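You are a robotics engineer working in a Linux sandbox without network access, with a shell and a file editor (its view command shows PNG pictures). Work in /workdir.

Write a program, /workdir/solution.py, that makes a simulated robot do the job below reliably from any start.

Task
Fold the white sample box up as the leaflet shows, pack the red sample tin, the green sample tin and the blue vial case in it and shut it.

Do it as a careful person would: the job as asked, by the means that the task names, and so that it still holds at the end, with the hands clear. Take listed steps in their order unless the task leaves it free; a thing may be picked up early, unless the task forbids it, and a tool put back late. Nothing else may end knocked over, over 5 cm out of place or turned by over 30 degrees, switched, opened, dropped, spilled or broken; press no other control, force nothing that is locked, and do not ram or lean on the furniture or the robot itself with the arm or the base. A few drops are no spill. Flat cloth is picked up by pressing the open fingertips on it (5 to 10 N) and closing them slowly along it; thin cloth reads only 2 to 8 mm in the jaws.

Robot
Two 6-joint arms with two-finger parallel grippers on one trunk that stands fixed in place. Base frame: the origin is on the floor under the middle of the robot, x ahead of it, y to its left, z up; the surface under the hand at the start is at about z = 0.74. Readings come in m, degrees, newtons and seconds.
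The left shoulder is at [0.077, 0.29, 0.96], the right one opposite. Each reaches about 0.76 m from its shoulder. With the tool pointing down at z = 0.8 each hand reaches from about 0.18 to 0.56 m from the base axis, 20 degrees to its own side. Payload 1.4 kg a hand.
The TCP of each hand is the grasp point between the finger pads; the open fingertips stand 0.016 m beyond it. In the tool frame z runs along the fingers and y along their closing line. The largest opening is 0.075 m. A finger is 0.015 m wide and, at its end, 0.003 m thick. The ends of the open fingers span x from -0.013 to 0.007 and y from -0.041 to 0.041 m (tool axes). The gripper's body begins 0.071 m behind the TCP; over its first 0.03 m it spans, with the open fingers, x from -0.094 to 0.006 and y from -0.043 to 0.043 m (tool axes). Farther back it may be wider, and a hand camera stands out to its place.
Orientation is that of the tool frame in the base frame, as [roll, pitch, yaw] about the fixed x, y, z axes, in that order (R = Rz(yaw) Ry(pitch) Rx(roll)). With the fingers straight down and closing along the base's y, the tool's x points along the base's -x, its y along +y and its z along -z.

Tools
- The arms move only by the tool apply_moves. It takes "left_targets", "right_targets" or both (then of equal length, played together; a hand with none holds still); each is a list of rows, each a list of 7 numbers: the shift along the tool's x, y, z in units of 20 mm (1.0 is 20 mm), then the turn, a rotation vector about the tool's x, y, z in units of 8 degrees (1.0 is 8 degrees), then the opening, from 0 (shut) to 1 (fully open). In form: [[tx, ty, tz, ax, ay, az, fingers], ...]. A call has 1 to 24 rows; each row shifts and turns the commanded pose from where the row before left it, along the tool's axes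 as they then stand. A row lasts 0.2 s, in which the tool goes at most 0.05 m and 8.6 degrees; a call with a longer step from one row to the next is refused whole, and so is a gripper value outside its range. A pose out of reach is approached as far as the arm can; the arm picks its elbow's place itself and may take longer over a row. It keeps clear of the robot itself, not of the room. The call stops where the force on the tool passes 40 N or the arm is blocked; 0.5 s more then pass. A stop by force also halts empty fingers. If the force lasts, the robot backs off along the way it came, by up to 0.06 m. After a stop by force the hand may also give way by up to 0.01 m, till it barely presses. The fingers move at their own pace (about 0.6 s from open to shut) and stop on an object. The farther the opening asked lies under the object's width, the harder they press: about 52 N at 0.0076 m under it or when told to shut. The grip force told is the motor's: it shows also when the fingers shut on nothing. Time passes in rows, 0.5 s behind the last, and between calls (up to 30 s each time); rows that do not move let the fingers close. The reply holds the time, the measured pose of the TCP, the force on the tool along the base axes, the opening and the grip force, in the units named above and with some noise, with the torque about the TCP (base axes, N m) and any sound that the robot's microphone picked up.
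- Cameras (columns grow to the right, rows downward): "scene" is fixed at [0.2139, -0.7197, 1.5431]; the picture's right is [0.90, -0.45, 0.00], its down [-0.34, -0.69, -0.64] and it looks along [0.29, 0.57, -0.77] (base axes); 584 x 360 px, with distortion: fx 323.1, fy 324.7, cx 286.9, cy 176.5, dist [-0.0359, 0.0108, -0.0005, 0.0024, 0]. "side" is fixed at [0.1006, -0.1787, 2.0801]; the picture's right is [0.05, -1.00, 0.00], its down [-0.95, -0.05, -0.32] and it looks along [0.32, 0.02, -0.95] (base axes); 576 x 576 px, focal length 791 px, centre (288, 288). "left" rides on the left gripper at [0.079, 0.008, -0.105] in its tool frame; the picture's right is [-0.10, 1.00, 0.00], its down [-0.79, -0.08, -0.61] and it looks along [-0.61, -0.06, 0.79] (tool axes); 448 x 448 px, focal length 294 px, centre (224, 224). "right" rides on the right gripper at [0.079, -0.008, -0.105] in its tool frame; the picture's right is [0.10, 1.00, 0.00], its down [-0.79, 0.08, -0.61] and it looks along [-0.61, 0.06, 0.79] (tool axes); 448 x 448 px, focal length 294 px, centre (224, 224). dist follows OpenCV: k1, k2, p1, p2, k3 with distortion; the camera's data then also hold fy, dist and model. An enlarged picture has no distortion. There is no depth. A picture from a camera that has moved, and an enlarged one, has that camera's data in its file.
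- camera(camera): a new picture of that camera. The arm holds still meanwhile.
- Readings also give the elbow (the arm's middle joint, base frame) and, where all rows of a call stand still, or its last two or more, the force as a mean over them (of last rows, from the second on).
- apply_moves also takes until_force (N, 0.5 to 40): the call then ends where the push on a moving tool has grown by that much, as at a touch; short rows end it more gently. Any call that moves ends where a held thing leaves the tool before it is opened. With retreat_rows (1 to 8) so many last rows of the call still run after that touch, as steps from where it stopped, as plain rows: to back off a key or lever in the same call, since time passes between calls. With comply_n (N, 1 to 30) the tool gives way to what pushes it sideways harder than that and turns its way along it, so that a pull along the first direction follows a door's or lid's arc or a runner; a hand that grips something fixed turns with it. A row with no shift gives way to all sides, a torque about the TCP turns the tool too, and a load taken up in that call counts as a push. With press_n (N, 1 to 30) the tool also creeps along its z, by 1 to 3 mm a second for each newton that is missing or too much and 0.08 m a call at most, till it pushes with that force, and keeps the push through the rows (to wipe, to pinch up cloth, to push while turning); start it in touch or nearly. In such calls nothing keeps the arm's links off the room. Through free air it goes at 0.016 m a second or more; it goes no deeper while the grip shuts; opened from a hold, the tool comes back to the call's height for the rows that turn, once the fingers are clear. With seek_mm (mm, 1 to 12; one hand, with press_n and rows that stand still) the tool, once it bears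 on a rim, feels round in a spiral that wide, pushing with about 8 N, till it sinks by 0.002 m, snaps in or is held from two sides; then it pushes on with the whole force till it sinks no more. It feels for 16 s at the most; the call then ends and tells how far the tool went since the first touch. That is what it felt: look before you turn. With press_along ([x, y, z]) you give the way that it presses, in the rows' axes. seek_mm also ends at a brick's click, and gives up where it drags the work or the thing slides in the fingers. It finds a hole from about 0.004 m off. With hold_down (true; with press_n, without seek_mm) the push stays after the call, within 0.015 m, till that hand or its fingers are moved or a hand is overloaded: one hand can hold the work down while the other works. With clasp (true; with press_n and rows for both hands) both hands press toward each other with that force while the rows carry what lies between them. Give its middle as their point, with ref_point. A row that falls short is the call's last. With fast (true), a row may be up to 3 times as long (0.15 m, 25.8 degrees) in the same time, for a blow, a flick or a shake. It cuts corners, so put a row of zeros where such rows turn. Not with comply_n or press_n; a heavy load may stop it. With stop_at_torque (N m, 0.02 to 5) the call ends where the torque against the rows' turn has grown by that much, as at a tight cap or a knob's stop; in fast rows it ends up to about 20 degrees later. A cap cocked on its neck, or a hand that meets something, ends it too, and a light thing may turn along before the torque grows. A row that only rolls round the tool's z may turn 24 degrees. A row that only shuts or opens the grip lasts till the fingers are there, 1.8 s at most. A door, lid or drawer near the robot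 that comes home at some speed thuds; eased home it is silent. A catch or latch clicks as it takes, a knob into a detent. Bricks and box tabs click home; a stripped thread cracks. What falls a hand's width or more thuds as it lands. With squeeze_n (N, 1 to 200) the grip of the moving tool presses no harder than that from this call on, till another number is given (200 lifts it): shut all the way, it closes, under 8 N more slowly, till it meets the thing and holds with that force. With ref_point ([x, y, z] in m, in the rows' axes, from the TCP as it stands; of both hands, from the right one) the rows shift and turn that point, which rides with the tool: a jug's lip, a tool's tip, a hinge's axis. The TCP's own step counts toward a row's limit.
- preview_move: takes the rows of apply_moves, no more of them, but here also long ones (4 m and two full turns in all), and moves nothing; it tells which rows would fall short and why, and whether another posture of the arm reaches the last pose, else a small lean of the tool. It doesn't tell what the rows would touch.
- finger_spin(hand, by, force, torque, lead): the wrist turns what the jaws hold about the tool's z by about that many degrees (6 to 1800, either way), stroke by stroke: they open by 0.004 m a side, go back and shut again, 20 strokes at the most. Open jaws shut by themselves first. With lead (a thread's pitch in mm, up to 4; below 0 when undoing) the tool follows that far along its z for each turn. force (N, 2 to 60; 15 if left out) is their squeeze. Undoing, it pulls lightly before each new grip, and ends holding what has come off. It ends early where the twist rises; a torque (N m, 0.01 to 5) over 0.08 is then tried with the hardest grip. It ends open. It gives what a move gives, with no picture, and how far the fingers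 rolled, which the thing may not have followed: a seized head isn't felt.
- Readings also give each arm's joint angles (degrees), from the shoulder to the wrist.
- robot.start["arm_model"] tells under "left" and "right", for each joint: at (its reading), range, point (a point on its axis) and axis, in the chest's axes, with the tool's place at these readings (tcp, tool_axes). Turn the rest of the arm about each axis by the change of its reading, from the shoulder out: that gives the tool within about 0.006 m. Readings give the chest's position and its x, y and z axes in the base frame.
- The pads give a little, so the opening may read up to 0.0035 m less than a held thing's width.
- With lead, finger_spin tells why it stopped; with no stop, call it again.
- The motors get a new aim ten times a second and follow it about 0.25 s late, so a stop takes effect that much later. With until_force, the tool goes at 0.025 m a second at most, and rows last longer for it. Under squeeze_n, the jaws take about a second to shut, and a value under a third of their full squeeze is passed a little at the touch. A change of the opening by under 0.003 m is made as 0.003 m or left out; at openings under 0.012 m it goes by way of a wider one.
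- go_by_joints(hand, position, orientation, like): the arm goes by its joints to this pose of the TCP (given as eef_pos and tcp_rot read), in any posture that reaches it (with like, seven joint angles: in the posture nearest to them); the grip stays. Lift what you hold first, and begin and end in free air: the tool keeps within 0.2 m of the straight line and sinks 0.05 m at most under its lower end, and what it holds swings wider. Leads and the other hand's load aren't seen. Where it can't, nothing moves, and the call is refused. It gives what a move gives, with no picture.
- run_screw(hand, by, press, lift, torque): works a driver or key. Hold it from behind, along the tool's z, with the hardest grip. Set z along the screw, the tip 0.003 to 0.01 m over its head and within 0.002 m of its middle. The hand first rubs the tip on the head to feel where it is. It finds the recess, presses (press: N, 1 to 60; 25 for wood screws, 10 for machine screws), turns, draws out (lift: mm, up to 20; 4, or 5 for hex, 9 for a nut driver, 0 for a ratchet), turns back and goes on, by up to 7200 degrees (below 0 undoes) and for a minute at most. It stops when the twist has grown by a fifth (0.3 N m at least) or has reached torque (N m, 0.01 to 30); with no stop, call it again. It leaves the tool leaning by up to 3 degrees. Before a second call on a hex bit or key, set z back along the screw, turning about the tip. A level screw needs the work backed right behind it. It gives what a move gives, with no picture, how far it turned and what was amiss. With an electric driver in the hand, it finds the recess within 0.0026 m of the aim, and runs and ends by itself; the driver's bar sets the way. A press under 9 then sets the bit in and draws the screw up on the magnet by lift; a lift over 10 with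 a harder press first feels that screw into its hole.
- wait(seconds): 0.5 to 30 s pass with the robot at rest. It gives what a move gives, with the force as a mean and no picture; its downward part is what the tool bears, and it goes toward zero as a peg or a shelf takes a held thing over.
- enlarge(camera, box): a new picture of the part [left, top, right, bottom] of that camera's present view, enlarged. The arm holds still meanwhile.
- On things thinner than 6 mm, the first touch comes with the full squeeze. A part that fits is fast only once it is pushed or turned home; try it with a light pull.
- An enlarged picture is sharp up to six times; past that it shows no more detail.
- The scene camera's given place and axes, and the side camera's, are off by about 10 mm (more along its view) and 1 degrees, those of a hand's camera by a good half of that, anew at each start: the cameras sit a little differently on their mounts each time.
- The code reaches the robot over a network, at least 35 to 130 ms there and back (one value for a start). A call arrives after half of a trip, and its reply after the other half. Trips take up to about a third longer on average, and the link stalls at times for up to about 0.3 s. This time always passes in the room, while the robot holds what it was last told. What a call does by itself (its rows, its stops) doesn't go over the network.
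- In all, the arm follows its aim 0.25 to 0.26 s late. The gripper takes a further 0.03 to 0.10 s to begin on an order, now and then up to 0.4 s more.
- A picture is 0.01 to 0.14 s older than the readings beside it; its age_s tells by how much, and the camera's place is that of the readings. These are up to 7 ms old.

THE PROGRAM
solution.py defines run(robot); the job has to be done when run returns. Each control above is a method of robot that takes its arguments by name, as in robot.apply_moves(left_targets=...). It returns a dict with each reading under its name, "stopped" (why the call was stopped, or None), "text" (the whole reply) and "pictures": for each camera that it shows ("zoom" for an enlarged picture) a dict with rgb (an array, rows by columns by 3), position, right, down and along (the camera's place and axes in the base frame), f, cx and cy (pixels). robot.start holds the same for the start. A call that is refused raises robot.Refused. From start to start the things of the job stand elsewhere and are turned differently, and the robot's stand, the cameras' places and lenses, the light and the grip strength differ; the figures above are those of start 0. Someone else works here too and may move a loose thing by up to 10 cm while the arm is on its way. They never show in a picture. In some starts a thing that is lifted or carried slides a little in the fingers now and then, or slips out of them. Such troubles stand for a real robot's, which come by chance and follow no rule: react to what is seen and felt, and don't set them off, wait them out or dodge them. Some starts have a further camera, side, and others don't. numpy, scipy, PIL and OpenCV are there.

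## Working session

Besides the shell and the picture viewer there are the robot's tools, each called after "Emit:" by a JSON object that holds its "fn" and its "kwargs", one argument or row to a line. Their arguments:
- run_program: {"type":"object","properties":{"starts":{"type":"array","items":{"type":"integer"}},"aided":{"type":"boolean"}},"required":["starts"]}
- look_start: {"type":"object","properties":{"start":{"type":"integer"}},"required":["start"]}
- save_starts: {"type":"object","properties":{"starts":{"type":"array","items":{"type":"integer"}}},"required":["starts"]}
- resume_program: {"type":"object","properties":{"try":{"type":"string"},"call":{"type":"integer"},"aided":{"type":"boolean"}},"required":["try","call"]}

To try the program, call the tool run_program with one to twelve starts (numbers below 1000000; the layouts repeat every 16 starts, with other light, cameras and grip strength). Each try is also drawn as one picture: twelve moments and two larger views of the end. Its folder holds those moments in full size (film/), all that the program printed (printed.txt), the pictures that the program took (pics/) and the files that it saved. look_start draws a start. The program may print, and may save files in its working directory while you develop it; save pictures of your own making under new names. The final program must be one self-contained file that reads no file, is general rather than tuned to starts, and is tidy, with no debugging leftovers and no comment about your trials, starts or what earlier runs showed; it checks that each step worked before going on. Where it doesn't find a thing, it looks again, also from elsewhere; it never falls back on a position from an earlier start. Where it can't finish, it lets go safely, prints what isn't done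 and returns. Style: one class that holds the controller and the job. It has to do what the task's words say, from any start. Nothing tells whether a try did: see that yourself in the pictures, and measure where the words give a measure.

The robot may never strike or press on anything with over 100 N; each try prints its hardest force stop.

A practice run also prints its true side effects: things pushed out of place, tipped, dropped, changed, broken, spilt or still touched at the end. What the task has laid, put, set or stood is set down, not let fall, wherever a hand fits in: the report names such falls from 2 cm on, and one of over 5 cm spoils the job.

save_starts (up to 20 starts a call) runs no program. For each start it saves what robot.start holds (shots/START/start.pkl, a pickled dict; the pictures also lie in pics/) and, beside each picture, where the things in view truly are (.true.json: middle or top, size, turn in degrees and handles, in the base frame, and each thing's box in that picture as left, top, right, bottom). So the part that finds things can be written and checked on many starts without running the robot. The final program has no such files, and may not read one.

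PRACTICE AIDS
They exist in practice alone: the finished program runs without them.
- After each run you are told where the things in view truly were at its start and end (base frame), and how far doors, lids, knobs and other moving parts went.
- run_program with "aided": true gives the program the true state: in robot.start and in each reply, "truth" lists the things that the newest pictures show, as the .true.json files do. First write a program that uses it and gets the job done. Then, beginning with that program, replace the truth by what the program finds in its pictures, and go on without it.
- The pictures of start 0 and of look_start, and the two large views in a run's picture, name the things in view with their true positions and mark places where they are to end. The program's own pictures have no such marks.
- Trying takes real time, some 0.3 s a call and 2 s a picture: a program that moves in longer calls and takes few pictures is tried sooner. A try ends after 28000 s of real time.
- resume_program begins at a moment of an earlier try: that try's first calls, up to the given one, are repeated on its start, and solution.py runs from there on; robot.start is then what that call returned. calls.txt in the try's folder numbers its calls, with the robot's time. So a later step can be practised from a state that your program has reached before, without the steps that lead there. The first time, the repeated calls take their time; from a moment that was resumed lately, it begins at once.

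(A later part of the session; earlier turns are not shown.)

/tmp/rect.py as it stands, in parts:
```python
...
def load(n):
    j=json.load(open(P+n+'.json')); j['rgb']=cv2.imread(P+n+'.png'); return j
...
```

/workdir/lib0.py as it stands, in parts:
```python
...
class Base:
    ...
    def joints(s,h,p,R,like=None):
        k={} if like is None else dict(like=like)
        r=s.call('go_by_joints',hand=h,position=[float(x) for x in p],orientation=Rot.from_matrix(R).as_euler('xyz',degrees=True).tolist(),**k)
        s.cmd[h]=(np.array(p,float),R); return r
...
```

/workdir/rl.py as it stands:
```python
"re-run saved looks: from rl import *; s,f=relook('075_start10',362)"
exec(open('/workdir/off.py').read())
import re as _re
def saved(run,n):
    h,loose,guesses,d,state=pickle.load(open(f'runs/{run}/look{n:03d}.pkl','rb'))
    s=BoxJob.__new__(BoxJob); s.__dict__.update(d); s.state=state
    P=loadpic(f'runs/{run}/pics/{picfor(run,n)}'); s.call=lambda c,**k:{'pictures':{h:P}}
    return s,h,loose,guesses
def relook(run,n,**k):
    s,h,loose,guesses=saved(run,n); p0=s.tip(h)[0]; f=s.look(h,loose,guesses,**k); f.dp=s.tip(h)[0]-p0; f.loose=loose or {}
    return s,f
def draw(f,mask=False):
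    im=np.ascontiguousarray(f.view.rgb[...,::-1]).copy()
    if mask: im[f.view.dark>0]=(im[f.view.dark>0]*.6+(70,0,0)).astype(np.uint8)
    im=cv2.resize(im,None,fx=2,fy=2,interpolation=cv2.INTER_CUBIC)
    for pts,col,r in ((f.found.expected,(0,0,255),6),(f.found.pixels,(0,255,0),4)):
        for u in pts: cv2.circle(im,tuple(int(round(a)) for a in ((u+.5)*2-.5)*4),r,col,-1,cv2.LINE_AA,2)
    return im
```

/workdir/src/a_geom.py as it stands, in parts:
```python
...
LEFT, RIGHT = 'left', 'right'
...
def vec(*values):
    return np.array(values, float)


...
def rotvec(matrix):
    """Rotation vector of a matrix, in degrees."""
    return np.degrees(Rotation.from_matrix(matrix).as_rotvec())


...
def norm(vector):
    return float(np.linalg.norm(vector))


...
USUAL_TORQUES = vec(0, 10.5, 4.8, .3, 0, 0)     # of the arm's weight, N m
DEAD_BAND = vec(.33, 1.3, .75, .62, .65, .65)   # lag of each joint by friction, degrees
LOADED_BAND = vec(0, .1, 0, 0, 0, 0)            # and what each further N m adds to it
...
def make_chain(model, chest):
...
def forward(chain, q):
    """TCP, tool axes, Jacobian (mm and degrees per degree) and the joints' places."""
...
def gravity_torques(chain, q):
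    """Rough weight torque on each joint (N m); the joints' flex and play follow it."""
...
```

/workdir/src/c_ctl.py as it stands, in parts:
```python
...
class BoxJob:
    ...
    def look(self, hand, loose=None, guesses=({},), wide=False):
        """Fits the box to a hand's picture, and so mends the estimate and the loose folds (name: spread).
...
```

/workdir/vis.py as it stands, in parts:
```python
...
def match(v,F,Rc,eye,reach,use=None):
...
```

```bash
cd /workdir && sed -n 64,178p src/b_vision.py; cat > /tmp/t1.py <<'EOF'
from rl import *
for n in (407,418):
    s,h,loose,guesses=saved('079_start101',n); print(n,loose,guesses,{k:round(v) for k,v in s.folds.items()})
    for g in list(guesses)+[{'back':16,'lid':0},{'back':12},{'back':24}]:
        s,h,loose,_=saved('079_start101',n); f=s.look(h,loose,[g]); print(g,round(f.score),len(f.fitting),len(f.missing),{k:round(f.folds[k]) for k in loose})
EOF
PYTHONPATH=. python3 /tmp/t1.py
```

```text
def edge_points(frames, eye, index, face=None):
    """Edge samples on the card's face that looks at the eye: points, tangents, inward normals, face, face normals."""
    samples = SAMPLES[index]
    panel = samples[:, 0].astype(int)
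    turns, shifts = (np.array([frames[name][i] for name in NAMES])[panel] for i in (0, 1))
    points, tangents, inward = (turns[..., 0] * samples[:, i, None] + turns[..., 1] * samples[:, i + 1, None]
                                for i in (1, 3, 5))
    normals = turns[..., 2]
    points = points + shifts + CARD / 2 * normals
    if face is None:
        face = np.sign(((eye - points) * normals).sum(1))
    return points + CARD / 2 * face[:, None] * normals, tangents, inward, face, normals


def hidden(frames, eye, points, owner):
    covered = np.zeros(len(points), bool)
    for k, name in enumerate(NAMES):
        turn, shift = frames[name]
        origin, local = (eye - shift) @ turn - (0, 0, CARD / 2), (points - shift) @ turn - (0, 0, CARD / 2)
        behind = np.flatnonzero((local[:, 2] * origin[2] < 0) & (owner != k))
        local = local[behind]
        crossing = local + (origin - local) * (local[:, 2] / (local[:, 2] - origin[2]))[:, None]
        covered[behind[inside(HULLS[name], crossing[:, :2])]] = True
    return covered


def match_edges(view, folds, turn, eye, reach):
    """Finds the picture's edge beside each edge sample that a camera (turn, eye in the box's frame) should see."""
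    frames = panel_frames(folds)
    index = np.flatnonzero(np.array([folds.get(name, 90) > 55 for name in NAMES])[SAMPLES[:, 7].astype(int)])
    points, tangents, inward, face, normals = edge_points(frames, eye, index)
    local, rays = (points - eye) @ turn, eye - points
    pixels = project(view, local)
    shown = ((local[:, 2] > 30) & (pixels > 3).all(1) & (pixels < view.size - 4).all(1)
             & (np.abs((rays * normals).sum(1)) > .12 * np.linalg.norm(rays, axis=1)))
    shown &= (SAMPLES[index, 7] == 0) | (face < 0)
    shown[shown] = ~hidden(frames, eye, points[shown], SAMPLES[index[shown], 0])
    raised = np.abs(normals[shown, 2:]) < .8     # such a panel may be in the shade, and darker than what lies behind it
    least = np.where(raised | (points[shown, 2:] > 40), .28, .45)
    index, tangents, inward, face, pixels, local = (a[shown] for a in (index, tangents, inward, face, pixels, local))
    along = project(view, local + tangents @ turn) - pixels
    along /= np.linalg.norm(along, axis=1)[:, None] + 1e-9
    outward = along[:, ::-1] * (1, -1)
    outward *= -np.sign(((project(view, local + inward @ turn) - pixels) * outward).sum(1))[:, None]
    steps = np.arange(-reach - 3, reach + 3.1)
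    line = pixels[:, None] + steps[:, None] * outward[:, None]
    profile = sum(sample(view.gray, line + side * along[:, None]) for side in (-1.5, 0, 1.5)) / 3 / view.white
    fall = profile[:, :-2] - profile[:, 2:]
    fall = np.maximum(fall, -.5 * fall * raised)
    middle, line, steps = fall[:, 2:-2], line[:, 3:-3], steps[3:-3]
    peaks = ((middle >= fall[:, 1:-3]) & (middle > fall[:, 3:-1]) & (middle > .05) & (profile[:, :-6] > least)
             & (sample(view.dark, line, 0) == 0) & (line > 2).all(2) & (line < view.size - 3).all(2))
    score = np.where(peaks, np.minimum(middle, .15) * np.exp(-.7 * (steps / reach) ** 2), 0)
    rows, best = np.arange(len(index)), score.argmax(1)
    before, peak, after = (fall[rows, best + i] for i in (1, 2, 3))
    offset = steps[best] + np.clip(.5 * (before - after) / np.minimum(before - 2 * peak + after, -1e-6), -.5, .5)
    hit = score[rows, best] > 0
    return Record(index=index[hit], face=face[hit], normal=outward[hit], pixels=(pixels + offset[:, None] * outward)[hit],
                  shown=index[(sample(view.dark, pixels, 0) == 0) & (profile[:, reach] > .33)], expected=pixels)


def fit_edges(view, model, reaches, x):
    """Fits model(x) = (folds, camera turn, eye) to a picture; x has a standard normal prior."""
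    size = len(x)
    for reach in reaches:
        folds, turn, eye = model(x)
        found = match_edges(view, folds, turn, eye, reach)

        def misfit(at):
            folds, turn, eye = model(at)
            points = edge_points(panel_frames(folds), eye, found.index, found.face)[0]
            return ((project(view, (points - eye) @ turn) - found.pixels) * found.normal).sum(1)

        error, step = misfit(x), np.zeros(size)
        jacobian = np.array([(misfit(x + nudge * 1e-3) - error) * 1e3 for nudge in np.eye(size)]).T
        for scale in np.geomspace(reach, max(reach / 5, .7), 6):
            weight = 1 / (1 + ((error + jacobian @ step) / scale) ** 2) ** 2 / max(1.5, reach / 2) ** 2
            information = jacobian.T @ (jacobian * weight[:, None]) + np.eye(size)
            step = -np.linalg.solve(information, jacobian.T @ (weight * error) + x)
        x = x + step
    fitting = found.index[np.abs(error + jacobian @ step) < 1.2]
    missing = np.setdiff1d(found.shown, fitting)
    return Record(x=x, cov=np.linalg.inv(information), fitting=fitting, missing=missing, found=found, folds=model(x)[0],
                  score=len(fitting) - .25 * len(missing) - 1.5 * x @ x)


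def support(fit, name):
    """How many of a panel's edge samples a fit found in the picture, and how many it missed."""
    return tuple(int((SAMPLES[index, 0] == NAMES.index(name)).sum()) for index in (fit.fitting, fit.missing))


def own_shape(view, eye, turn, opening):
    """Where a hand's camera (eye and turn in the tool's frame) sees its own fingers and their rail, generously."""
    finger = [(6, -3, 20), (6, 6, 20), (-12, -3, 16), (6, 29, -45), (6, 29, -70), (6, -3, -70), (-70, -3, -62)]
    parts = [[(x, side * (opening / 2 + out), z) for x, out, z in finger] for side in (1, -1)]
    mask = np.zeros(view.gray.shape, np.uint8)
    for part in (*parts, list(product((6,), (-150, 150), (-56, -115)))):
        cv2.fillConvexPoly(mask, cv2.convexHull(project(view, (np.array(part) - eye) @ turn).astype(np.int32)), 1)
    return mask


# ---------------------------------------------------------------- the bench and the items

TABLE = 740.
CELL = 4.
BENCH_X, BENCH_Y = np.arange(100, 800, CELL), np.arange(-780, 440, CELL)
RIM = np.array([(24.5 * cos(angle), 24.5 * sin(angle)) for angle in range(0, 360, 15)])
CASE = np.array(mirrored([(36, -21), (37.5, -19.5), (37.5, 19.5), (36, 21)]))
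# Each item's colour channel, outline, width in the jaws and lowest coloured height; then its spot in the box,
# and the hand's yaw there, which keeps the gripper's body clear of the lid's wings.
ITEMS = {'red sample tin': Record(channel=0, outline=RIM, width=49, foot=12, spot=(-30, 30), yaw=-90),
         'green sample tin': Record(channel=1, outline=RIM, width=49, foot=12, spot=(-29, -29), yaw=-78),
         'blue vial case': Record(channel=2, outline=CASE, width=42, foot=1, spot=(34, 8), yaw=-90)}
ITEM_HEIGHT = 21.
Traceback (most recent call last):
  File "/tmp/t1.py", line 1, in <module>
    from rl import *
  File "/workdir/rl.py", line 2, in <module>
    exec(open('/workdir/off.py').read())
    ~~~~^^^^^^^^^^^^^^^^^^^^^^^^^^^^^^^^
  File "<string>", line 3, in <module>
  File "<string>", line 13, in <module>
ModuleNotFoundError: No module named 'cv2'
```

```bash
cd /workdir && cat src/g_job.py
```

```text
    # ------------------------------------------------------------ the job

    def fixed_views(self):
        return [make_view(self.call('camera', camera=name)['pictures'][name])
                for name in ('side', 'scene') if name in self.cameras]

    def survey(self):
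        """Finds the flat blank and the table's edge, and calibrates both hands on the blank."""
        views = self.fixed_views()
        finds = [(view, *find_blank(view)) for view in views]
        finds = [(view, pose) for view, score, pose in finds if score > .5]
        if not finds:
            self.park(RIGHT)
            self.park(LEFT)
            return False
        self.mean[[0, 1, 3]] = finds[0][1]
        self.cov[:4], self.cov[:, :4] = 0, 0
        self.cov[:4, :4] = np.diag(vec(*[12 if len(finds) > 1 else 25] * 2, 2, 1.5) ** 2)
        margin = max(find_table_edge(*found) for found in finds) if len(finds) == 1 else find_table_edge(*finds[0])
        self.park(LEFT)
        for hand, shoulder, spot, lean in ((RIGHT, SHOULDER * (1, -1), (-20, -40, 90), 0), (LEFT, SHOULDER, (-30, 130, 120), 25)):
            place, turn = self.to_base(spot + vec(0, -10, 5) * self.round, tool(-15 * self.round, lean, -70))
            place[:2] = shoulder + (place[:2] - shoulder) * min(1, 450 / norm(place[:2] - shoulder))
            self.travel(hand, *self.to_box(place, turn), FULL_OPENING, rest=3)
            if not self.look(hand, wide=True).good:
                return False
            if hand == RIGHT:
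                self.park(RIGHT)
        self.edge = min(self.mean[0] - margin, 320)
        return True

    def plan_route(self):
        """Which side wall is raised first and where that is done, where the second is, and where the rest is folded."""
        x, y, yaw = self.mean[[0, 1, 3]]
        self.edge = min(self.edge, *(item.place[0] - 30 for item in self.items.values()))
        farther = max(self.edge - 296, 0)   # the near creases have to be on the table while they are pressed
        route = Record(first='far side', second='near side', straight=vec(404 + farther, -100 - .6 * farther, 0),
                       bench=vec(max(390, self.edge + 88), -8, 0))
        route.nearer, reachable = vec(404, route.straight[1]), 402
        if yaw > 3 and x > 395:
            route.first, route.second = route.second, route.first
            reachable = max(318 + .6 * yaw, self.edge + 26) - (rz(yaw) @ vec(*CREASES['near side'][0], 0))[0]
        x = min(x, reachable)
        if y < -142:    # on its way to the left the blank has to pass in front of the leaflet
            x, y = min(x, FREE_DEPTH - (SAMPLES[:, 1:3] @ rz(yaw)[0, :2]).max()), -130
        route.drawn, route.stage = vec(x, self.mean[1], yaw), vec(x, y, yaw)
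        route.poses = np.vstack([np.linspace(*ends, 6)[1:] for ends in zip(
            (self.mean[[0, 1, 3]], route.drawn, route.stage, route.straight), (route.drawn, route.stage, route.straight, route.bench))])
        return route

    def recover(self):
        """After a mishap: puts back what is held, raises both hands and takes their true poses as the commanded ones."""
        for hand in (RIGHT, LEFT):
            opening = None if hand == LEFT and self.held else min(self.width(hand) + 15, FULL_OPENING)
            with suppress(Mishap):
                self.move({hand: [(None, None, opening, push()), (), ()]}, **({} if opening is None else {'squeeze_n': 200}))
            with suppress(Mishap):
                self.move({hand: [self.aim(hand)[0] + np.clip(95 - self.tip(hand)[0][2], 10, 80) * UP]})
            self.arms[hand].holds = None
            self.take_over(hand)
        self.loosen_box(8, 3)
        self.stopped = False
        if self.held:
            place, turn = self.taken_from
            with suppress(Mishap):
                self.travel(LEFT, place + 60 * UP, turn, 0)
                self.set_down(place, turn)
            self.held = None
            self.recover()

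    def part_arms(self):
        """Parks both hands, whichever can get away first."""
        for hand in (RIGHT, LEFT, RIGHT):
            try:
                self.park(hand)
            except Mishap:
                self.recover()

    def relocate(self):
        """Seeks the box from afar once it has been missed."""
        with suppress(Mishap):
            if max(self.folds.values()) < 10:
                self.survey()
            else:
                self.park(RIGHT)
                self.loosen_box(20, 8)
                self.view_lid([{'back': 75, 'lid': 52}, {'back': 56, 'lid': 35}] if self.folds['back'] > 30 else [])
        if self.stopped:
            self.recover()

    def attempt(self, what, step, *arguments, tries=6):
        """Does a step, and does it again till its own check shows that it has worked."""
        trouble = 'its check failed'
        for self.round in range(tries):
            self.trace(None, what)
            try:
                done = step(*arguments)
            except Mishap as mishap:
                done, trouble, self.stopped = False, mishap, True
                self.trace(None, f'MISHAP {mishap}')
                if "robot's body" in str(mishap):
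                    self.berth = self.mean[:2] + (18, 0)
            if self.stopped:
                self.recover()
                if 'other arm' in str(trouble):
                    self.part_arms()
            if done:
                return
            if self.lost and self.edge:
                self.relocate()
        raise Unfinished(f'could not {what}: {trouble}')

    def steps(self):
        """The job's steps in their order: what each is, its method and its arguments."""
        yield 'find the blank', self.survey
        yield 'find the items', self.seek, list(ITEMS)
        route = self.plan_route()
        for name in sorted(ITEMS, key=lambda name: norm(self.items[name].place[:2] - SHOULDER)):
            yield f'move the {name} out of the way', self.clear_away, name, route.poses
        yield 'draw the blank near', self.slide, route.drawn[:2]
        yield 'slide the blank to the left', self.slide, route.stage[:2]
        yield f'raise the {route.first}', self.sweep, route.first
        yield 'set the box straight', self.carry, route.first, route.straight
        for name in ('near side', 'near wing'):
            yield f'break the crease of the {name}', self.pinch, name
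        yield 'draw the box within reach', self.moor, route.nearer
        for name in ('far side', 'far wing', 'flap'):
            yield f'break the crease of the {name}', self.pinch, name
        for name in (route.second, route.first):
            yield f'raise the {name}', self.sweep, name
        yield 'bring the box toward the left hand', self.carry, 'near side', route.bench
        yield 'break the crease of the inner wall', self.pinch, 'inner'
        for end in ('back', 'front'):
            for which in ('far', 'near'):
                yield f'fold in the {which} {end} ear', self.fold_ear, which, end
        yield 'roll the front wall over the ears', self.roll_front
        for name in ('near wing', 'far wing', 'flap'):
            yield f'fold the {name}', self.sweep, name
        yield 'raise the lid', self.raise_lid
        for name in ITEMS:
            yield f'pack the {name}', self.pack, name
        yield 'shut the lid', self.shut_lid

    def work(self):
        try:
            for hand in self.arms:
                self.take_over(hand)
            for what, step, *arguments in self.steps():
                self.attempt(what, step, *arguments)
            print('The box is folded, packed and shut.')
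        except (Unfinished, self.robot.Refused) as trouble:
            print(f'Not done: {trouble}; the steps after that were left out.')
        with suppress(Mishap, self.robot.Refused):
            self.recover()
            self.park(RIGHT)
```

```bash
cd /workdir && cat src/f_items.py; grep -n "pack the blue" -A14 runs/079_start103/dbg.txt | cut -c1-230 | head -24
```

```text
    # ------------------------------------------------------------ the items

    def note_items(self, view, turn, eye):
        """Notes where the items lie that a picture shows; turn and eye are its camera's in the base frame."""
        seen = {}
        for name in ITEMS:
            found = find_item(view, name, turn, eye - self.mean[2] * UP)
            if found and 200 < found.place[0] < 750 and -450 < found.place[1] < 430:
                seen[name] = found
                old = self.items.get(name)
                if old is None or found.misfit < 3 or norm(found.place - old.place) > 60:
                    self.items[name] = found
        self.trace(LEFT, seen)
        return seen

    def see_items(self):
        view, q = self.snap(LEFT)
        return self.note_items(view, *self.camera_pose(LEFT, q))

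    def seek(self, names):
        """Looks for items from one place after another, and lastly with the fixed cameras."""
        for name in names:
            self.items.pop(name, None)
        for vantage in VANTAGES:
            self.travel(LEFT, *self.to_box(vantage, tool(0, 10)), FULL_OPENING)
            self.see_items()
            if all(name in self.items and self.items[name].misfit < 3 for name in names):
                return True
        for view in self.fixed_views():
            if any(name not in self.items for name in names):
                self.note_items(view, view.turn, view.eye)
        return all(name in self.items for name in names)

    def item_place(self, name):
        """Where an item lies in the box's frame, and its outline there."""
        found = self.items[name]
        place, turn = self.to_box(vec(*found.place[:2], self.mean[2]), rz(found.yaw))
        return place, place[:2] + ITEMS[name].outline @ turn[:2, :2].T

    def in_box(self, name):
        return self.folds['front'] > 60 and (np.abs(self.item_place(name)[0][:2]) < 80).all()

    def packed(self, name):
        """Whether an item lies flat on the box's floor, clear of where the wings and the flap come down."""
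        outline, found = self.item_place(name)[1], self.items[name]
        return (np.abs(outline + (0, 2)) < (72, 64)).all() and found.misfit < 3 and found.place[2] < 11

    def clearance(self, name, points):
        """How far points in the box's frame stay from the other items."""
        outlines = [self.item_place(other)[1].astype(np.float32) for other in self.items if other != name]
        return min((-cv2.pointPolygonTest(outline, tuple(map(float, point[:2])), True) for outline in outlines for point in points),
                   default=99)

    def grasp_for(self, name):
        """The best place, turn and opening for taking an item from straight above; None if it is too far for that."""
        item, place, best = ITEMS[name], self.item_place(name)[0], (-np.inf, None)
        if item.outline is RIM:
            yaws = np.arange(-90, 91, 15)
        else:
            yaws = (self.items[name].yaw - self.mean[3]) % 180 + vec(0, -180)
        for yaw in yaws:
            for opening in (FULL_OPENING, item.width + 12):
                fingers = np.array([place + rz(yaw) @ vec(x, side * (opening / 2 + y), 0)
                                    for side in (1, -1) for x in (-7, 20) for y in (0, 9)])
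                room = self.clearance(name, fingers)
                if self.in_box(name):
                    room = min(room, (vec(85, 75) - 10 - np.abs(fingers[:, :2])).min())
                merit = min(room, 8) + opening / 30 - abs(yaw + self.mean[3]) / 60
                if merit > best[0] and self.leeway(LEFT, (place, tool(yaw)), (place + 70 * UP, tool(yaw))) > 3:
                    best = merit, (place + (1 + CARD * self.in_box(name)) * UP, tool(yaw), opening)
        return best[1]

    def touch_for(self, name):
        """The place, turn and opening for setting the fingertips on the top of an item, however far it lies."""
        place, way = self.item_place(name)[0] + ITEM_HEIGHT * UP, self.items[name].place[:2] - SHOULDER
        toward = np.degrees(np.arctan2(way[1], way[0])) - self.mean[3]
        turns = [tool(toward + 75, lean, toward) for lean in range(10, 61, 5)]
        return place, next((turn for turn in turns if self.leeway(LEFT, (place, turn), (place + 65 * UP, turn)) > 5), turns[-1]), 0

    def hover(self, name):
        """Brings the open hand over an item and looks, till the item lies where it was believed to."""
        for _ in range(5):
            if name not in self.items and not self.seek([name]):
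                break
            before = self.items[name]
            place, turn, _ = self.grasp_for(name) or self.touch_for(name)
            self.travel(LEFT, place + 65 * UP, turn, FULL_OPENING)
            found = self.see_items().get(name)
            if found is None:
                del self.items[name]
                continue
            self.items[name] = found
            turned = 0 if ITEMS[name].outline is RIM else abs((found.yaw - before.yaw + 90) % 180 - 90)
            if norm((found.place - before.place)[:2]) < (22 if found.misfit < 3 else 6) and turned < 25:
                return
        raise Mishap(f'the {name} is not found')

    def waiting_spot(self, name, poses, sliding=False):
        """A spot (base frame) within reach that is clear of the other items and of the box at these poses."""
        start, (radius, reach) = self.items[name].place[:2], (25, 460) if ITEMS[name].outline is RIM else (40, 420)

        def merit(spot):
            way = np.linspace(start, spot, 12)[1:] if sliding else spot[None]
            room = self.clearance(name, self.to_box(flat(way, TABLE), DOWN)[0]) - radius
            cost = norm(spot - start) / 60 if sliding else spot[0] / 60 - spot[1] / 30
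            return 3 * min(room - 22, 0) + 3 * min(self.room_left(spot, poses) - radius, 0) - cost

        return max((vec(x, y) for x in np.arange(max(self.edge + 14 + radius, 280), 600, 8) for y in range(WAITING_ROW, 120, -15)
                    if norm(vec(x, y) - SHOULDER) < reach), key=merit)

    def room_left(self, point, poses):
        """How far a point (base frame) stays from the room that the box takes up at these poses."""
        room = ROOM if self.folds['front'] < 60 else np.minimum(ROOM, np.float32((180, 130)))
        return min(-cv2.pointPolygonTest(room, tuple(map(float, (point - pose[:2]) @ rz(pose[2])[:2, :2])), True) for pose in poses)

    def draw_near(self, name, poses):
        """Slides an item that is too far to be grasped to a waiting spot, under the shut fingertips."""
        place, turn, _ = self.touch_for(name)
        spot = self.waiting_spot(name, poses, sliding=True)
        goal = self.to_box(vec(*spot, self.mean[2] + ITEM_HEIGHT), DOWN)[0]
        along = (goal - place) / norm(goal - place)
        self.move({LEFT: [(place + 40 * UP, turn, 0), place + 20 * UP, *landing(place, push(z=-10))]}, step=12)
        self.trace(LEFT, 'on item')
        if self.tip(LEFT)[0][2] > 7:
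            self.move({LEFT: [(None, None, None, push(*(4 * along[:2]), -10)), goal]}, step=14, rest=1)
            self.trace(LEFT, 'drawn')
            reached = self.tip(LEFT)[0]
            self.move({LEFT: [(vec(*reached[:2], ITEM_HEIGHT), None, None, push(z=-5))]})
            self.items[name].place = self.to_base(reached, DOWN)[0] * (1, 1, 0)
        self.lift_off(LEFT)

    def pick(self, name):
        """Takes the item under the open hand and lifts it just clear of the others."""
        place, turn, opening = self.grasp_for(name)
        self.move({LEFT: [(place + 45 * UP, turn, opening), place + 25 * UP, *landing(place, push(z=-3))]}, step=12, rest=1)
        self.clench(LEFT, 0, 40)
        self.trace(LEFT, 'picked')
        if not self.has(name):
            self.move({LEFT: [(None, None, opening), (), ()]}, squeeze_n=200)
            self.lift_off(LEFT)
            return False
        self.held, self.taken_from = name, (place, turn)
        self.move({LEFT: [(None, None, None, push()), place + 28 * UP]}, step=12)
        return True

    def has(self, name):
        return abs(self.width(LEFT) - ITEMS[name].width + 1) < 6 and self.grip(LEFT) > 10

    def set_down(self, place, turn):
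        """Lowers the held item till it stands, lets go of it and raises the hand; False if it has slipped out."""
        name, kept = self.held, self.has(self.held)
        if kept:
            self.move({LEFT: [(place + 26 * UP, turn), place + 16 * UP, *landing(place, push(z=-3))]}, step=10, rest=1)
            self.trace(LEFT, 'set down')
            kept = self.has(name)
        self.held = None
        place, turn = self.aim(LEFT)[:2]
        self.move({LEFT: [(None, None, ITEMS[name].width + 9, push()), (), (), place + 14 * UP, place + 32 * UP,
                          (vec(*place[:2], 72), None)]}, step=14, squeeze_n=200)
        self.move({LEFT: [(None, None, FULL_OPENING)]}, rest=2)
        self.items[name].place = self.to_base(place, turn)[0] * (1, 1, 0)
        if name not in self.see_items():
            del self.items[name]
        return kept

    def clear_away(self, name, poses):
        """Sees to it that an item lies out of the way of the box at these poses."""
        def clear():
            return min(self.room_left(point, poses) for point in self.items[name].place[:2]
                       + ITEMS[name].outline @ rz(self.items[name].yaw)[:2, :2].T) > 0

        if name in self.items and clear():
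            return True
        self.hover(name)
        if clear():
            return True
        if self.grasp_for(name) is None:
            self.draw_near(name, poses)
            self.hover(name)
        elif self.pick(name):
            goal, turn = self.to_box(vec(*self.waiting_spot(name, poses), self.mean[2] + 1), DOWN)
            self.move({LEFT: [(goal + 28 * UP, turn)]}, rest=1)
            self.set_down(goal, turn)
        return name in self.items and clear()

    def pack(self, name):
        """Sets an item down on its spot in the box."""
        item = ITEMS[name]
        self.hover(name)
        if self.packed(name) and norm(self.item_place(name)[0][:2] - item.spot) < 12:
            return True
        if self.grasp_for(name) is None:
            self.draw_near(name, [self.mean[[0, 1, 3]]])
            self.hover(name)
        if self.grasp_for(name) is None or not self.pick(name):
            return False
        start, spot = self.aim(LEFT)[0], vec(*item.spot, CARD + 1)
        turn, halfway = tool(item.yaw), tool((item.yaw + rotvec(self.aim(LEFT)[1] @ DOWN)[2]) / 2)
        before = vec(spot[0], 145, 28) if start[1] > 145 else start
        self.move({LEFT: [(before, halfway), vec(*before[:2], 61), (vec(*spot[:2], 61), turn)]}, rest=2)
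        if self.has(name):
            fit, arm = self.look(LEFT), self.arms[LEFT]
            if not fit.good:    # more of the box shows from over its front wall
                self.loosen_box(10, 3)
                fit = self.approach(LEFT, vec(0, 60, 85), turn, 0)
                self.move({LEFT: [vec(*spot[:2], 61)]}, rest=1)
            found = find_item(fit.view, name, DOWN @ arm.mount.turn, DOWN @ (arm.eye - TIP))
            self.trace(LEFT, {name: found})
            if found and found.misfit < 3:
                spot = spot - turn @ DOWN @ vec(np.clip(found.place[0], -15, 15), 0, 0)
            self.move({LEFT: [vec(*spot[:2], 58)]})
        kept = self.set_down(spot, turn)
        self.loosen_box(4, 1.5)
        return kept and name in self.items and self.packed(name)
241:== 346 t=732 pack the blue vial case back=42 flap=63 lid=11 nbe=87 | d [ 5. 13.7 -3.8 1.6] t0
242-349 items b [655.9  -4.   -6.3] y113 m0.7 T[657.   14.   -0.5 -66.    0. ];
243-   MSG 350 stopped in row 19 (left hand): the arm was blocked; the commanded pose is now the measured one
244-== 350 t=746 MISHAP a move was cut short (stopped in row 19 (left hand): the arm was blocked; the commanded pose is now the measured one) back=42 fw=98 flap=63 lid=11 nbe=87 nw=94 | d [ 5. 13.7 -3.8 1.6] t0
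245:== 356 t=753 pack the blue vial case back=42 fw=98 flap=63 lid=11 nbe=87 nw=94 | d [ 5. 13.7 -3.8 1.6] t0
246-359 items b [656.2  -2.9  -6.8] y113 m0.7 T[657.   14.   -0.5 -66.    0. ];
247-   MSG 360 stopped in row 19 (left hand): the arm was blocked; the commanded pose is now the measured one
248-== 360 t=763 MISHAP a move was cut short (stopped in row 19 (left hand): the arm was blocked; the commanded pose is now the measured one) back=42 fw=98 flap=63 lid=11 nbe=87 nw=94 | d [ 5. 13.7 -3.8 1.6] t0
249:== 366 t=769 pack the blue vial case back=42 fw=98 flap=63 lid=11 nbe=87 nw=94 | d [ 5. 13.7 -3.8 1.6] t0
250-369 items b [655.   -3.1  -6.7] y113 m0.7 T[656.   15.   -0.5 -66.    0. ];
251-   MSG 370 stopped in row 19 (left hand): the arm was blocked; the commanded pose is now the measured one
252-== 370 t=779 MISHAP a move was cut short (stopped in row 19 (left hand): the arm was blocked; the commanded pose is now the measured one) back=42 fw=98 flap=63 lid=11 nw=94 | d [ 5. 13.7 -3.8 1.6] t0
253:== 376 t=786 pack the blue vial case back=42 fw=98 flap=63 lid=11 nbe=87 nw=94 | d [ 5. 13.7 -3.8 1.6] t0
254-379 items b [654.4  -1.3  -6.7] y113 m0.7 T[655.   16.   -0.5 -66.    0. ];
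255-   MSG 380 stopped in row 19 (left hand): the arm was blocked; the commanded pose is now the measured one
256-== 380 t=796 MISHAP a move was cut short (stopped in row 19 (left hand): the arm was blocked; the commanded pose is now the measured one) back=42 fw=98 flap=63 lid=11 nw=94 | d [ 5. 13.7 -3.8 1.6] t0
257:== 386 t=802 pack the blue vial case back=42 fw=98 flap=63 lid=11 nbe=87 nw=94 | d [ 5. 13.7 -3.8 1.6] t0
258-389 items b [651.9  -0.7  -6.5] y113 m0.7 T[653.   18.   -0.5 -66.    0. ];
259-   MSG 390 stopped in row 19 (left hand): the arm was blocked; the commanded pose is now the measured one
260-== 390 t=812 MISHAP a move was cut short (stopped in row 19 (left hand): the arm was blocked; the commanded pose is now the measured one) back=42 fw=98 flap=63 lid=11 nw=94 | d [ 5. 13.7 -3.8 1.6] t0
261:== 396 t=818 pack the blue vial case back=42 fw=98 flap=63 lid=11 nbe=87 nw=94 | d [ 5. 13.7 -3.8 1.6] t0
262-399 items b [651.    1.8  -6.9] y113 m0.7 T[652.   19.   -0.5 -66.    0. ];
263-   MSG 400 stopped in row 19 (left hand): the arm was blocked; the commanded pose is now the measured one
264-== 400 t=829 MISHAP a move was cut short (stopped in row 19 (left hand): the arm was blocked; the commanded pose is now the measured one) back=42 fw=98 flap=63 lid=11 nw=94 | d [ 5. 13.7 -3.8 1.6] t0
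```

```bash
cd /workdir && grep -n "items\|on item\|drawn" runs/079_start103/dbg.txt | cut -c1-250 | head -12; sed -n 84,89p src/a_geom.py; ls runs/079_start103/pics | tail -12; grep "^350 \|^349 \|^348 " runs/079_start103/joints.txt; grep -n "^350\|^ *350" runs/079_start103/calls.txt | cut -c1-200
```

```text
4:== 10 t=14 find the items  | d [ 6.9 5.2 -0.5 1.3] t0
5:12 items r [410.1 241.7   3.1] y178 m0.6 T[415.  246.   -0.5 111.    0. ]; g [627.9 135.5  -5.7] y1 m1.1 T[630.  142.   -0.5  32.    0. ]; b [670.6   2.7 -16. ] y115 m1.8 T[657.   14.   -0.5 -66.    0. ];
6:edge 320 route namespace(first='near side', second='far side', straight=array([ 428. , -114.4,    0. ]), bench=array([408.,  -8.,   0.]), nearer=array([ 404. , -114.4]), drawn=array([429.3, -38.2,   4.7]), stage=array([429.3, -38.2,   4.7]), poses=
223:314 items r [418.8 234.3   0.9] y178 m0.2 T[415.  246.   -0.5 111.    0. ];
226:319 items r [ 3.9 -0.2 -1.1] y173 m0.4 T[382.   27.   60.5  19.    0. ];
228:324 items r [375.8  18.8   0.3] y1 m0.2 T[379.   29.    2.5  19.    0. ];
231:327 items g [628.9 124.9  -2.2] y179 m0.4 T[630.  142.   -0.5  32.    0. ];
232:328 on item l [215.5 137.3  16.3] e [-4.6  2.2 -4.7] r [0.5 0.7 0.2] F [-5.3  0.5 12.8] w 0.0 g 40 back=42 fw=98 flap=63 lid=11 nw=94 | d [ 5.1 12. -3.8 1.5] t0
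233:329 drawn l [ 90.  158.1  16.3] e [-12.4   1.9  -4.7] r [-0.1  2.   0. ] F [ 4.7 -0.6  7.4] w 0.0 g 39 back=42 fw=98 flap=63 lid=11 nw=94 | d [ 5.1 12. -3.8 1.5] t0
234:334 items g [500.  145.4  -2.3] y1 m0.3 T[499.  159.   -0.5  32.    0. ];
237:340 items g [ 4.4 -0.4 -3.8] y3 m0.5 T[384.  -33.   59.5 -46.    0. ];
239:346 items r [374.6  18.5   2.6] y4 m0.3 T[379.   29.    2.5  19.    0. ]; g [380.3 -40.4  -5.1] y149 m0.7 T[386.  -26.    2.5 -45.    0. ];
def landing(place, load):
    """Stations that bring the fingers down gently on a place and then build up a load."""
    return [*(place + height * UP for height in (14, 10, 7, 5, 3, 1.5, 0)),
            *((None, None, None, load * part) for part in (.04, .08, .13, .2, .35, 1))]


397_left.json
397_left.png
407_left.json
407_left.png
418_left.json
418_left.png
428_left.json
428_left.png
438_left.json
438_left.png
449_left.json
449_left.png
350 0 20.966 73.16 46.722 21.216 87.463 73.434 0.032 -0.656 1.489 -0.998 0.168 -0.22 1.0 1.0 1.0 1.0 1.0 -1.0 0.0 3.572 2.18 6.733 1.704 -1.205 0.0 0.0 0.0 0.0 0.0 0.0
350:350 746.5 s apply_moves
```

View /workdir/runs/079_start103/film.png

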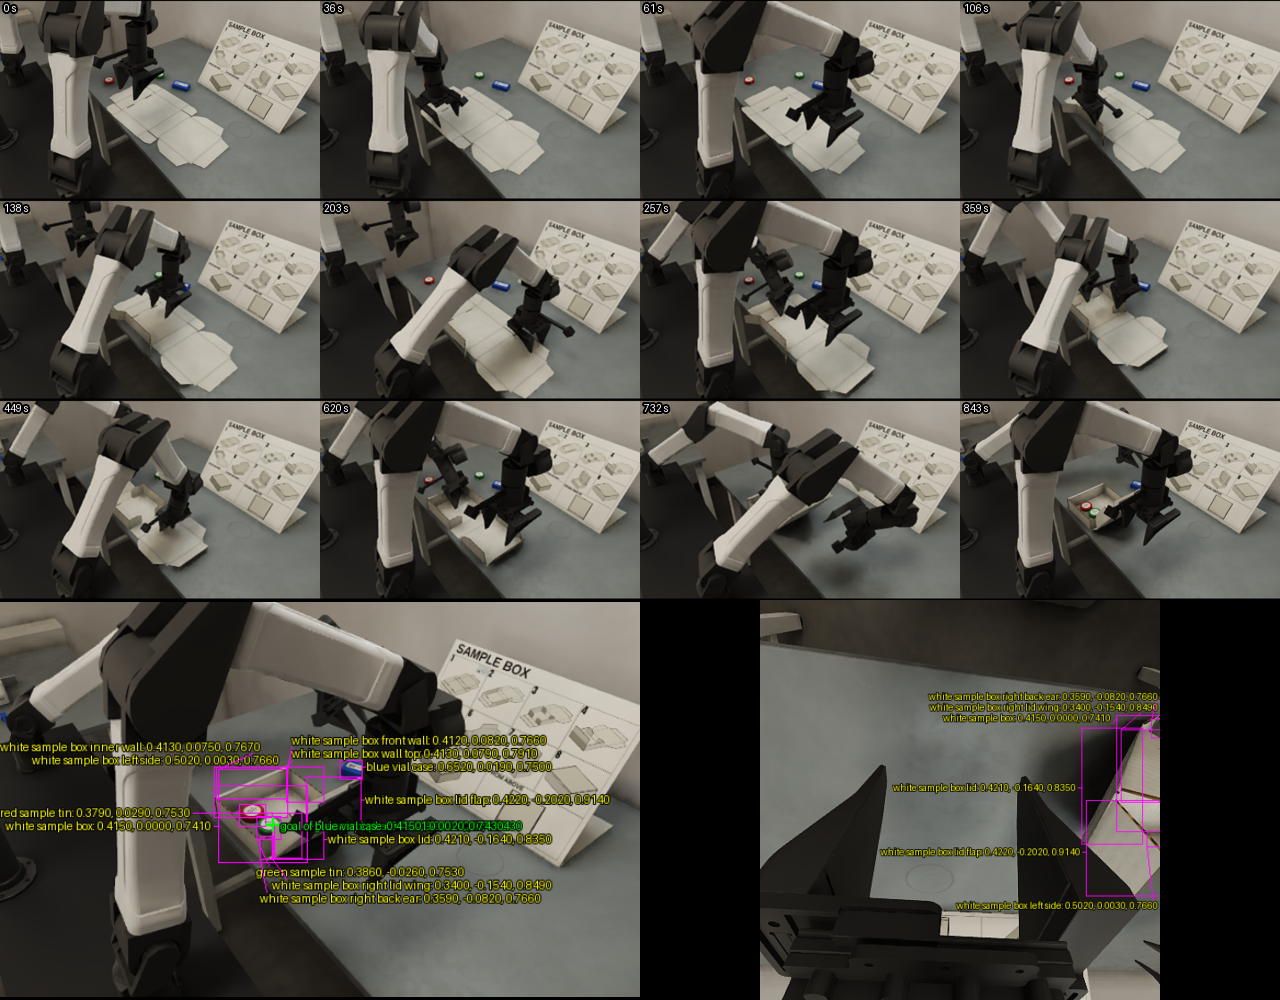

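```bash
cd /workdir && cat > t1.py <<'EOF'
from rl import *
import glob
st=pickle.load(open('shots/0/start.pkl','rb'))
ch=[make_chain(st['arm_model'][h],vec(*st['chest position'])) for h in (LEFT,RIGHT)]
rows=[]
for f in sorted(glob.glob('runs/079_*/joints.txt')):
    D=np.loadtxt(f)
    for d in D:
        n,h=int(d[0]),int(d[1]); q,e,drag,strain,trim=d[2:].reshape(5,6)
        if np.abs(strain).max()<1: continue
        c=ch[h]; fr=DEAD_BAND+LOADED_BAND*(np.abs(gravity_torques(c,q))-USUAL_TORQUES)
        a=forward(c,q+strain+fr*drag+trim); b=forward(c,q+e); z=forward(c,q)
        rows.append((norm(a[0]-b[0]),norm(rotvec(a[1]@b[1].T)),norm(z[2][:3]@strain),norm(z[2][:3]@(fr*drag)),np.abs(strain+fr*drag-e).max(),int(f[14:17]),n,h))
R=np.array(rows); np.set_printoptions(precision=0,suppress=True)
print(R[np.argsort(-R[:,0])[:14]]); print(R[np.argsort(-R[:,1])[:4]]); print(R[(R[:,5]==103)&(R[:,6]>325)])
EOF
python3 t1.py
```

```text
[[180.  11.  62.   3.  46. 101.  53.   1.]
 [109.  16.  85.  27.   7. 103. 400.   0.]
 [109.  16.  85.  27.   8. 103. 380.   0.]
 [109.  15.  85.  27.   5. 103. 390.   0.]
 [109.  16.  85.  27.   7. 103. 370.   0.]
 [108.  16.  85.  27.   8. 103. 360.   0.]
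 [108.  16.  85.  27.   8. 103. 350.   0.]
 [103.  15.  87.  24.   6. 107. 275.   0.]
 [103.  15.  86.  23.   6. 110. 266.   0.]
 [102.  15.  86.  25.   6. 112. 415.   0.]
 [101.  15.  85.  23.   6. 105. 330.   0.]
 [101.  15.  86.  23.   6. 106. 273.   0.]
 [101.  15.  86.  23.   6. 112. 318.   0.]
 [101.  15.  85.  23.   6. 109. 320.   0.]]
[[ 90.  18.  84.  10.  11. 108.  52.   1.]
 [ 95.  17.  85.  18.   9. 104.  56.   0.]
 [ 90.  17.  85.  11.  10. 111.  26.   1.]
 [ 90.  17.  84.  10.   9. 112.  63.   1.]]
[[ 93.  14.  80.  23.   6. 103. 328.   0.]
 [ 66.  13.  85.   7.   8. 103. 329.   0.]
 [ 23.   5.  32.   6.   3. 103. 330.   0.]
 [108.  16.  85.  27.   8. 103. 350.   0.]
 [108.  16.  85.  27.   8. 103. 360.   0.]
 [109.  16.  85.  27.   7. 103. 370.   0.]
 [109.  16.  85.  27.   8. 103. 380.   0.]
 [109.  15.  85.  27.   5. 103. 390.   0.]
 [109.  16.  85.  27.   7. 103. 400.   0.]]
```

```bash
cd /workdir && for s in 101 102 103 104 105 106 107 109 110 111 112; do echo -n "$s: "; sed -n '/roll the front/,/fold the near wing/p' runs/079_start$s/dbg.txt | grep -o "squeezed\|pressed.*F \[[^]]*\]\|click\|roll the front" | sed 's/pressed.*F \[ *[^ ]* *[^ ]* *\([^ ]*\) *\]/\1/' | tr '\n' ' '; echo; done
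```

```text
101: roll the front squeezed 10.6 20.3 25.2 click click 29.9 
102: roll the front squeezed 8.9 17.1 24. 29.6 click click 28.9 
103: roll the front squeezed 9. 17.2 23.3 30.1 click click 29.3 
104: roll the front squeezed 9.8 16.8 24.8 click click 29.3 
105: roll the front squeezed 9.9 17.4 24.2 29.6 click click 29. 
106: roll the front squeezed 9.6 17.2 23.9 30.2 click click 28.6 
107: roll the front squeezed 10.5 18.2 23.7 click click 28.8 
109: roll the front squeezed 11.2 16.6 23.2 click click 28.7 
110: roll the front squeezed 9.7 16.8 23.4 click click 28.8 
111: roll the front squeezed 9.2 17. 24. 29.2 click click 28.6 
112: roll the front squeezed 9.7 18. 24.1 click click 29.8 
```

```bash
cd /workdir && cat reg.py; cat regc.py; sed -n 1,30p off.py | cut -c1-200
```

```text
"regression of saved looks against truth: python3 reg.py out.pkl part nparts run..."
exec(open('/workdir/rl.py').read())
import time
cv2.setNumThreads(1)
def truth_after(L,i):
    "true folds from the next line that has any"
    for l in L[i+1:i+3]:
        if l.startswith('MARK'): continue
        if ' | d ' in l: return {k:float(v) for k,v in _re.findall(r'(\w+)=(-?\d+)(?= )',l.split(' | d ')[0].split(' g ')[-1]+' ') if k!='t'}
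    return {}
out={}
for run in sys.argv[4:][int(sys.argv[2])::int(sys.argv[3])]:
    L=open(f'runs/{run}/dbg.txt').read().split('\n')
    for i,l in enumerate(L):
        m=_re.match(r'(\d+) look [lr] (ok|BAD) (\d+) - (\d+) dp \[(.*?)\] dr \[.*?\](.*)',l)
        if not m: continue
        n=int(m[1]); t=time.time()
        try: s,f=relook(run,n)
        except Mishap as e: print(run,n,e); continue
        out[run,n]=dict(old=(m[2],int(m[3]),int(m[4]),vec(*map(float,m[5].split())),{k:(float(a),int(b),int(c)) for k,a,b,c in _re.findall(r'(\w+)=(-?\d+)\((\d+), (\d+)\)',m[6])}),
            new=('ok' if f.good else 'BAD',len(f.fitting),len(f.missing),f.dp,{short(k):(s.folds[k],*support(f,k)) for k in f.loose}),true=truth_after(L,i),t=time.time()-t)
pickle.dump(out,open(sys.argv[1]+sys.argv[2],'wb'))
import pickle,sys,numpy as np
np.set_printoptions(precision=1,suppress=True)
o={}
for k in (0,1): o.update(pickle.load(open(sys.argv[1]+str(k),'rb')))
eo=[];en=[]
for (run,n),r in sorted(o.items()):
    a,b,T=r['old'],r['new'],r['true']; msg=''
    if a[0]!=b[0]: msg+=f' {a[0]}->{b[0]}'
    if np.linalg.norm(a[3]-b[3])>2.5: msg+=f' dp {a[3]}->{b[3]}'
    for k,v in b[4].items():
        if k in T and k in a[4] and k not in('ffe','nfe','fbe','nbe') or (k in T and k in a[4] and T[k]>30):
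            x,y=abs(a[4][k][0]-T[k]),abs(v[0]-T[k]); eo.append(x); en.append(y)
            if y>x+3 or y>9: msg+=f' {k} T{T[k]:.0f} {a[4][k]}->({v[0]:.0f},{v[1]},{v[2]})'
    if r['t']>3: msg+=f' t{r["t"]:.0f}'
    if msg: print(run[:3]+run[9:],n,a[1:3],b[1:3],msg)
print(len(o),'looks; fold err old',np.mean(eo).round(2),'new',np.mean(en).round(2))
import os,sys,glob,pickle,json
os.chdir('/workdir')
exec(''.join(open(_f).read() for _f in sorted(glob.glob('src/[a-h]_*.py'))))
np.set_printoptions(precision=1,suppress=True,linewidth=200)
def loadpic(f):
    f=f.rsplit('.',1)[0]; j=json.load(open(f+'.json')); j['rgb']=cv2.imread(f+'.png')[...,::-1]; return j
LAY=np.load('layouts.npy')
def tile(ims,cols,w,out='v/a.png'):
    ims=[cv2.resize(i,(w,int(i.shape[0]*w/i.shape[1])),interpolation=cv2.INTER_AREA) for i in ims]; h=max(i.shape[0] for i in ims)
    M=np.zeros((h*((len(ims)+cols-1)//cols),w*cols,3),np.uint8)
    for k,i in enumerate(ims): M[k//cols*h:k//cols*h+i.shape[0],k%cols*w:k%cols*w+w]=i
    cv2.imwrite(out,M)
ST=pickle.load(open('shots/1/start.pkl','rb'))
CH={h:make_chain(ST['arm_model'][h],vec(*ST['chest position'])) for h in (LEFT,RIGHT)}
def reach(h,box,p,T,q=None):
    "joint angles and the least margin to a limit (deg); box=(x,y,yaw)"
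    B=rz(box[2]); P=vec(box[0],box[1],740)+B@p; T=B@T; c=CH[h]
    q,m=inverse(c,P-T@TIP,T,c.at if q is None else q,30)
    if m>1 or q[2]<2: return q,-99
    return q,min((q-c.range[0]).min(),(c.range[1]-q).min(),(q[2]-25)/2)
exec(open('src/x_dbg.py').read())
def offline(run, mark, pic, call=None):
    "a Dbg whose camera gives that picture"
    s=Dbg.__new__(Dbg); s.__dict__.update(pickle.load(open(f'runs/{run}/mark_{mark}.pkl','rb')))
    P=loadpic(f'runs/{run}/pics/{pic}'); h=pic.split('_')[1]; a=s.arms[h]; v=make_view(P); T=v.turn@a.mount.turn.T; tcp=v.eye-T@a.mount.eye
    q=inverse(a.chain,tcp,T,a.q,5)[0]; q7=np.zeros(7); q7[JOINTS]=q
    s.state={h+'_eef_pos':tcp/1000,h+'_tcp_rot':Rotation.from_matrix(T).as_euler('xyz',degrees=True),h+'_joint angles':q7,h+'_width':a.opening/1000}
    s.call=lambda c,**k:{'pictures':{h:P}}
    return s,h
def picfor(run,n):
```

```bash
cd /workdir && cat > gerr.py <<'EOF'
"fold errors of the looks in dbg.txt against the truth: python3 gerr.py run-prefix"
import re,sys,glob
n=0
for f in sorted(glob.glob(f'runs/{sys.argv[1]}*/dbg.txt')):
    L=open(f).read().split('\n'); out=[]
    for i,l in enumerate(L):
        m=re.match(r'(\d+) look [lr] (ok|BAD) (\d+) - (\d+) dp \[(.*?)\] dr \[.*?\](.*)',l)
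        if not m: continue
        T={}
        for x in L[i+1:i+3]:
            if x.startswith('==') and ' | d ' in x: T={k:float(v) for k,v in re.findall(r'(\w+)=(-?\d+)(?= )',x.split(' | d ')[0]+' ') if k!='t'}; break
        if m[2]=='BAD': out.append(f'{m[1]}:BAD')
        for k,a,b,c in re.findall(r'(\w+)=(-?\d+)\((\d+), (\d+)\)',m[6])[:1]:
            if k in T:
                n+=1
                if abs(float(a)-T[k])>5: out.append(f'{m[1]}:{k}={a}({b},{c})T{T[k]:.0f}')
    print(f[5:-8],*out)
print(n)
EOF
python3 gerr.py 079
```

```text
079_start101 407:back=-5(1,11)T16 409:BAD 423:BAD 437:BAD 451:BAD 465:BAD
079_start102
079_start103
079_start104
079_start105
079_start106 327:flap=76(21,0)T70
079_start107
079_start108
079_start109 362:flap=74(8,0)T68
079_start110
079_start111
079_start112 361:flap=61(4,1)T69
162
```

```bash
cd /workdir && cat > t1.py <<'EOF'
from rl import *
G=[{'back':b,'lid':l} for b,l in ((0,0),(10,0),(15,0),(20,0),(25,2),(33,6),(43,11))]
for n in (418,432,446,460,474):
    s,h,loose,guesses=saved('079_start101',n); f=s.look(h,loose,[{},*G]); print(n,round(f.score),len(f.fitting),len(f.missing),{k:round(f.folds[k]) for k in loose})
for n in (409,423,437,451,465):
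    s,h,loose,guesses=saved('079_start101',n); f=s.look(h,{'flap':3,'back':3},[{'back':b,'lid':0} for b in (0,9,13,17,21,25)]); print(n,round(f.score),len(f.fitting),len(f.missing),{k:round(f.folds[k]) for k in ('back','lid','flap')})
EOF
python3 t1.py
```

```text
418 141 172 111 {'back': 16, 'lid': -2, 'flap': 70}
432 140 169 115 {'back': 0, 'lid': 3, 'flap': 70}
446 156 183 102 {'back': 17, 'lid': -1, 'flap': 70}
460 148 177 110 {'back': 18, 'lid': -1, 'flap': 70}
474 144 172 111 {'back': 0, 'lid': 4, 'flap': 70}
409 61 71 22 {'back': 16, 'lid': 0, 'flap': 71}
423 64 74 20 {'back': 16, 'lid': 0, 'flap': 69}
437 65 76 24 {'back': 17, 'lid': 0, 'flap': 70}
451 63 73 23 {'back': 17, 'lid': 0, 'flap': 71}
465 63 73 24 {'back': 17, 'lid': 0, 'flap': 71}
```

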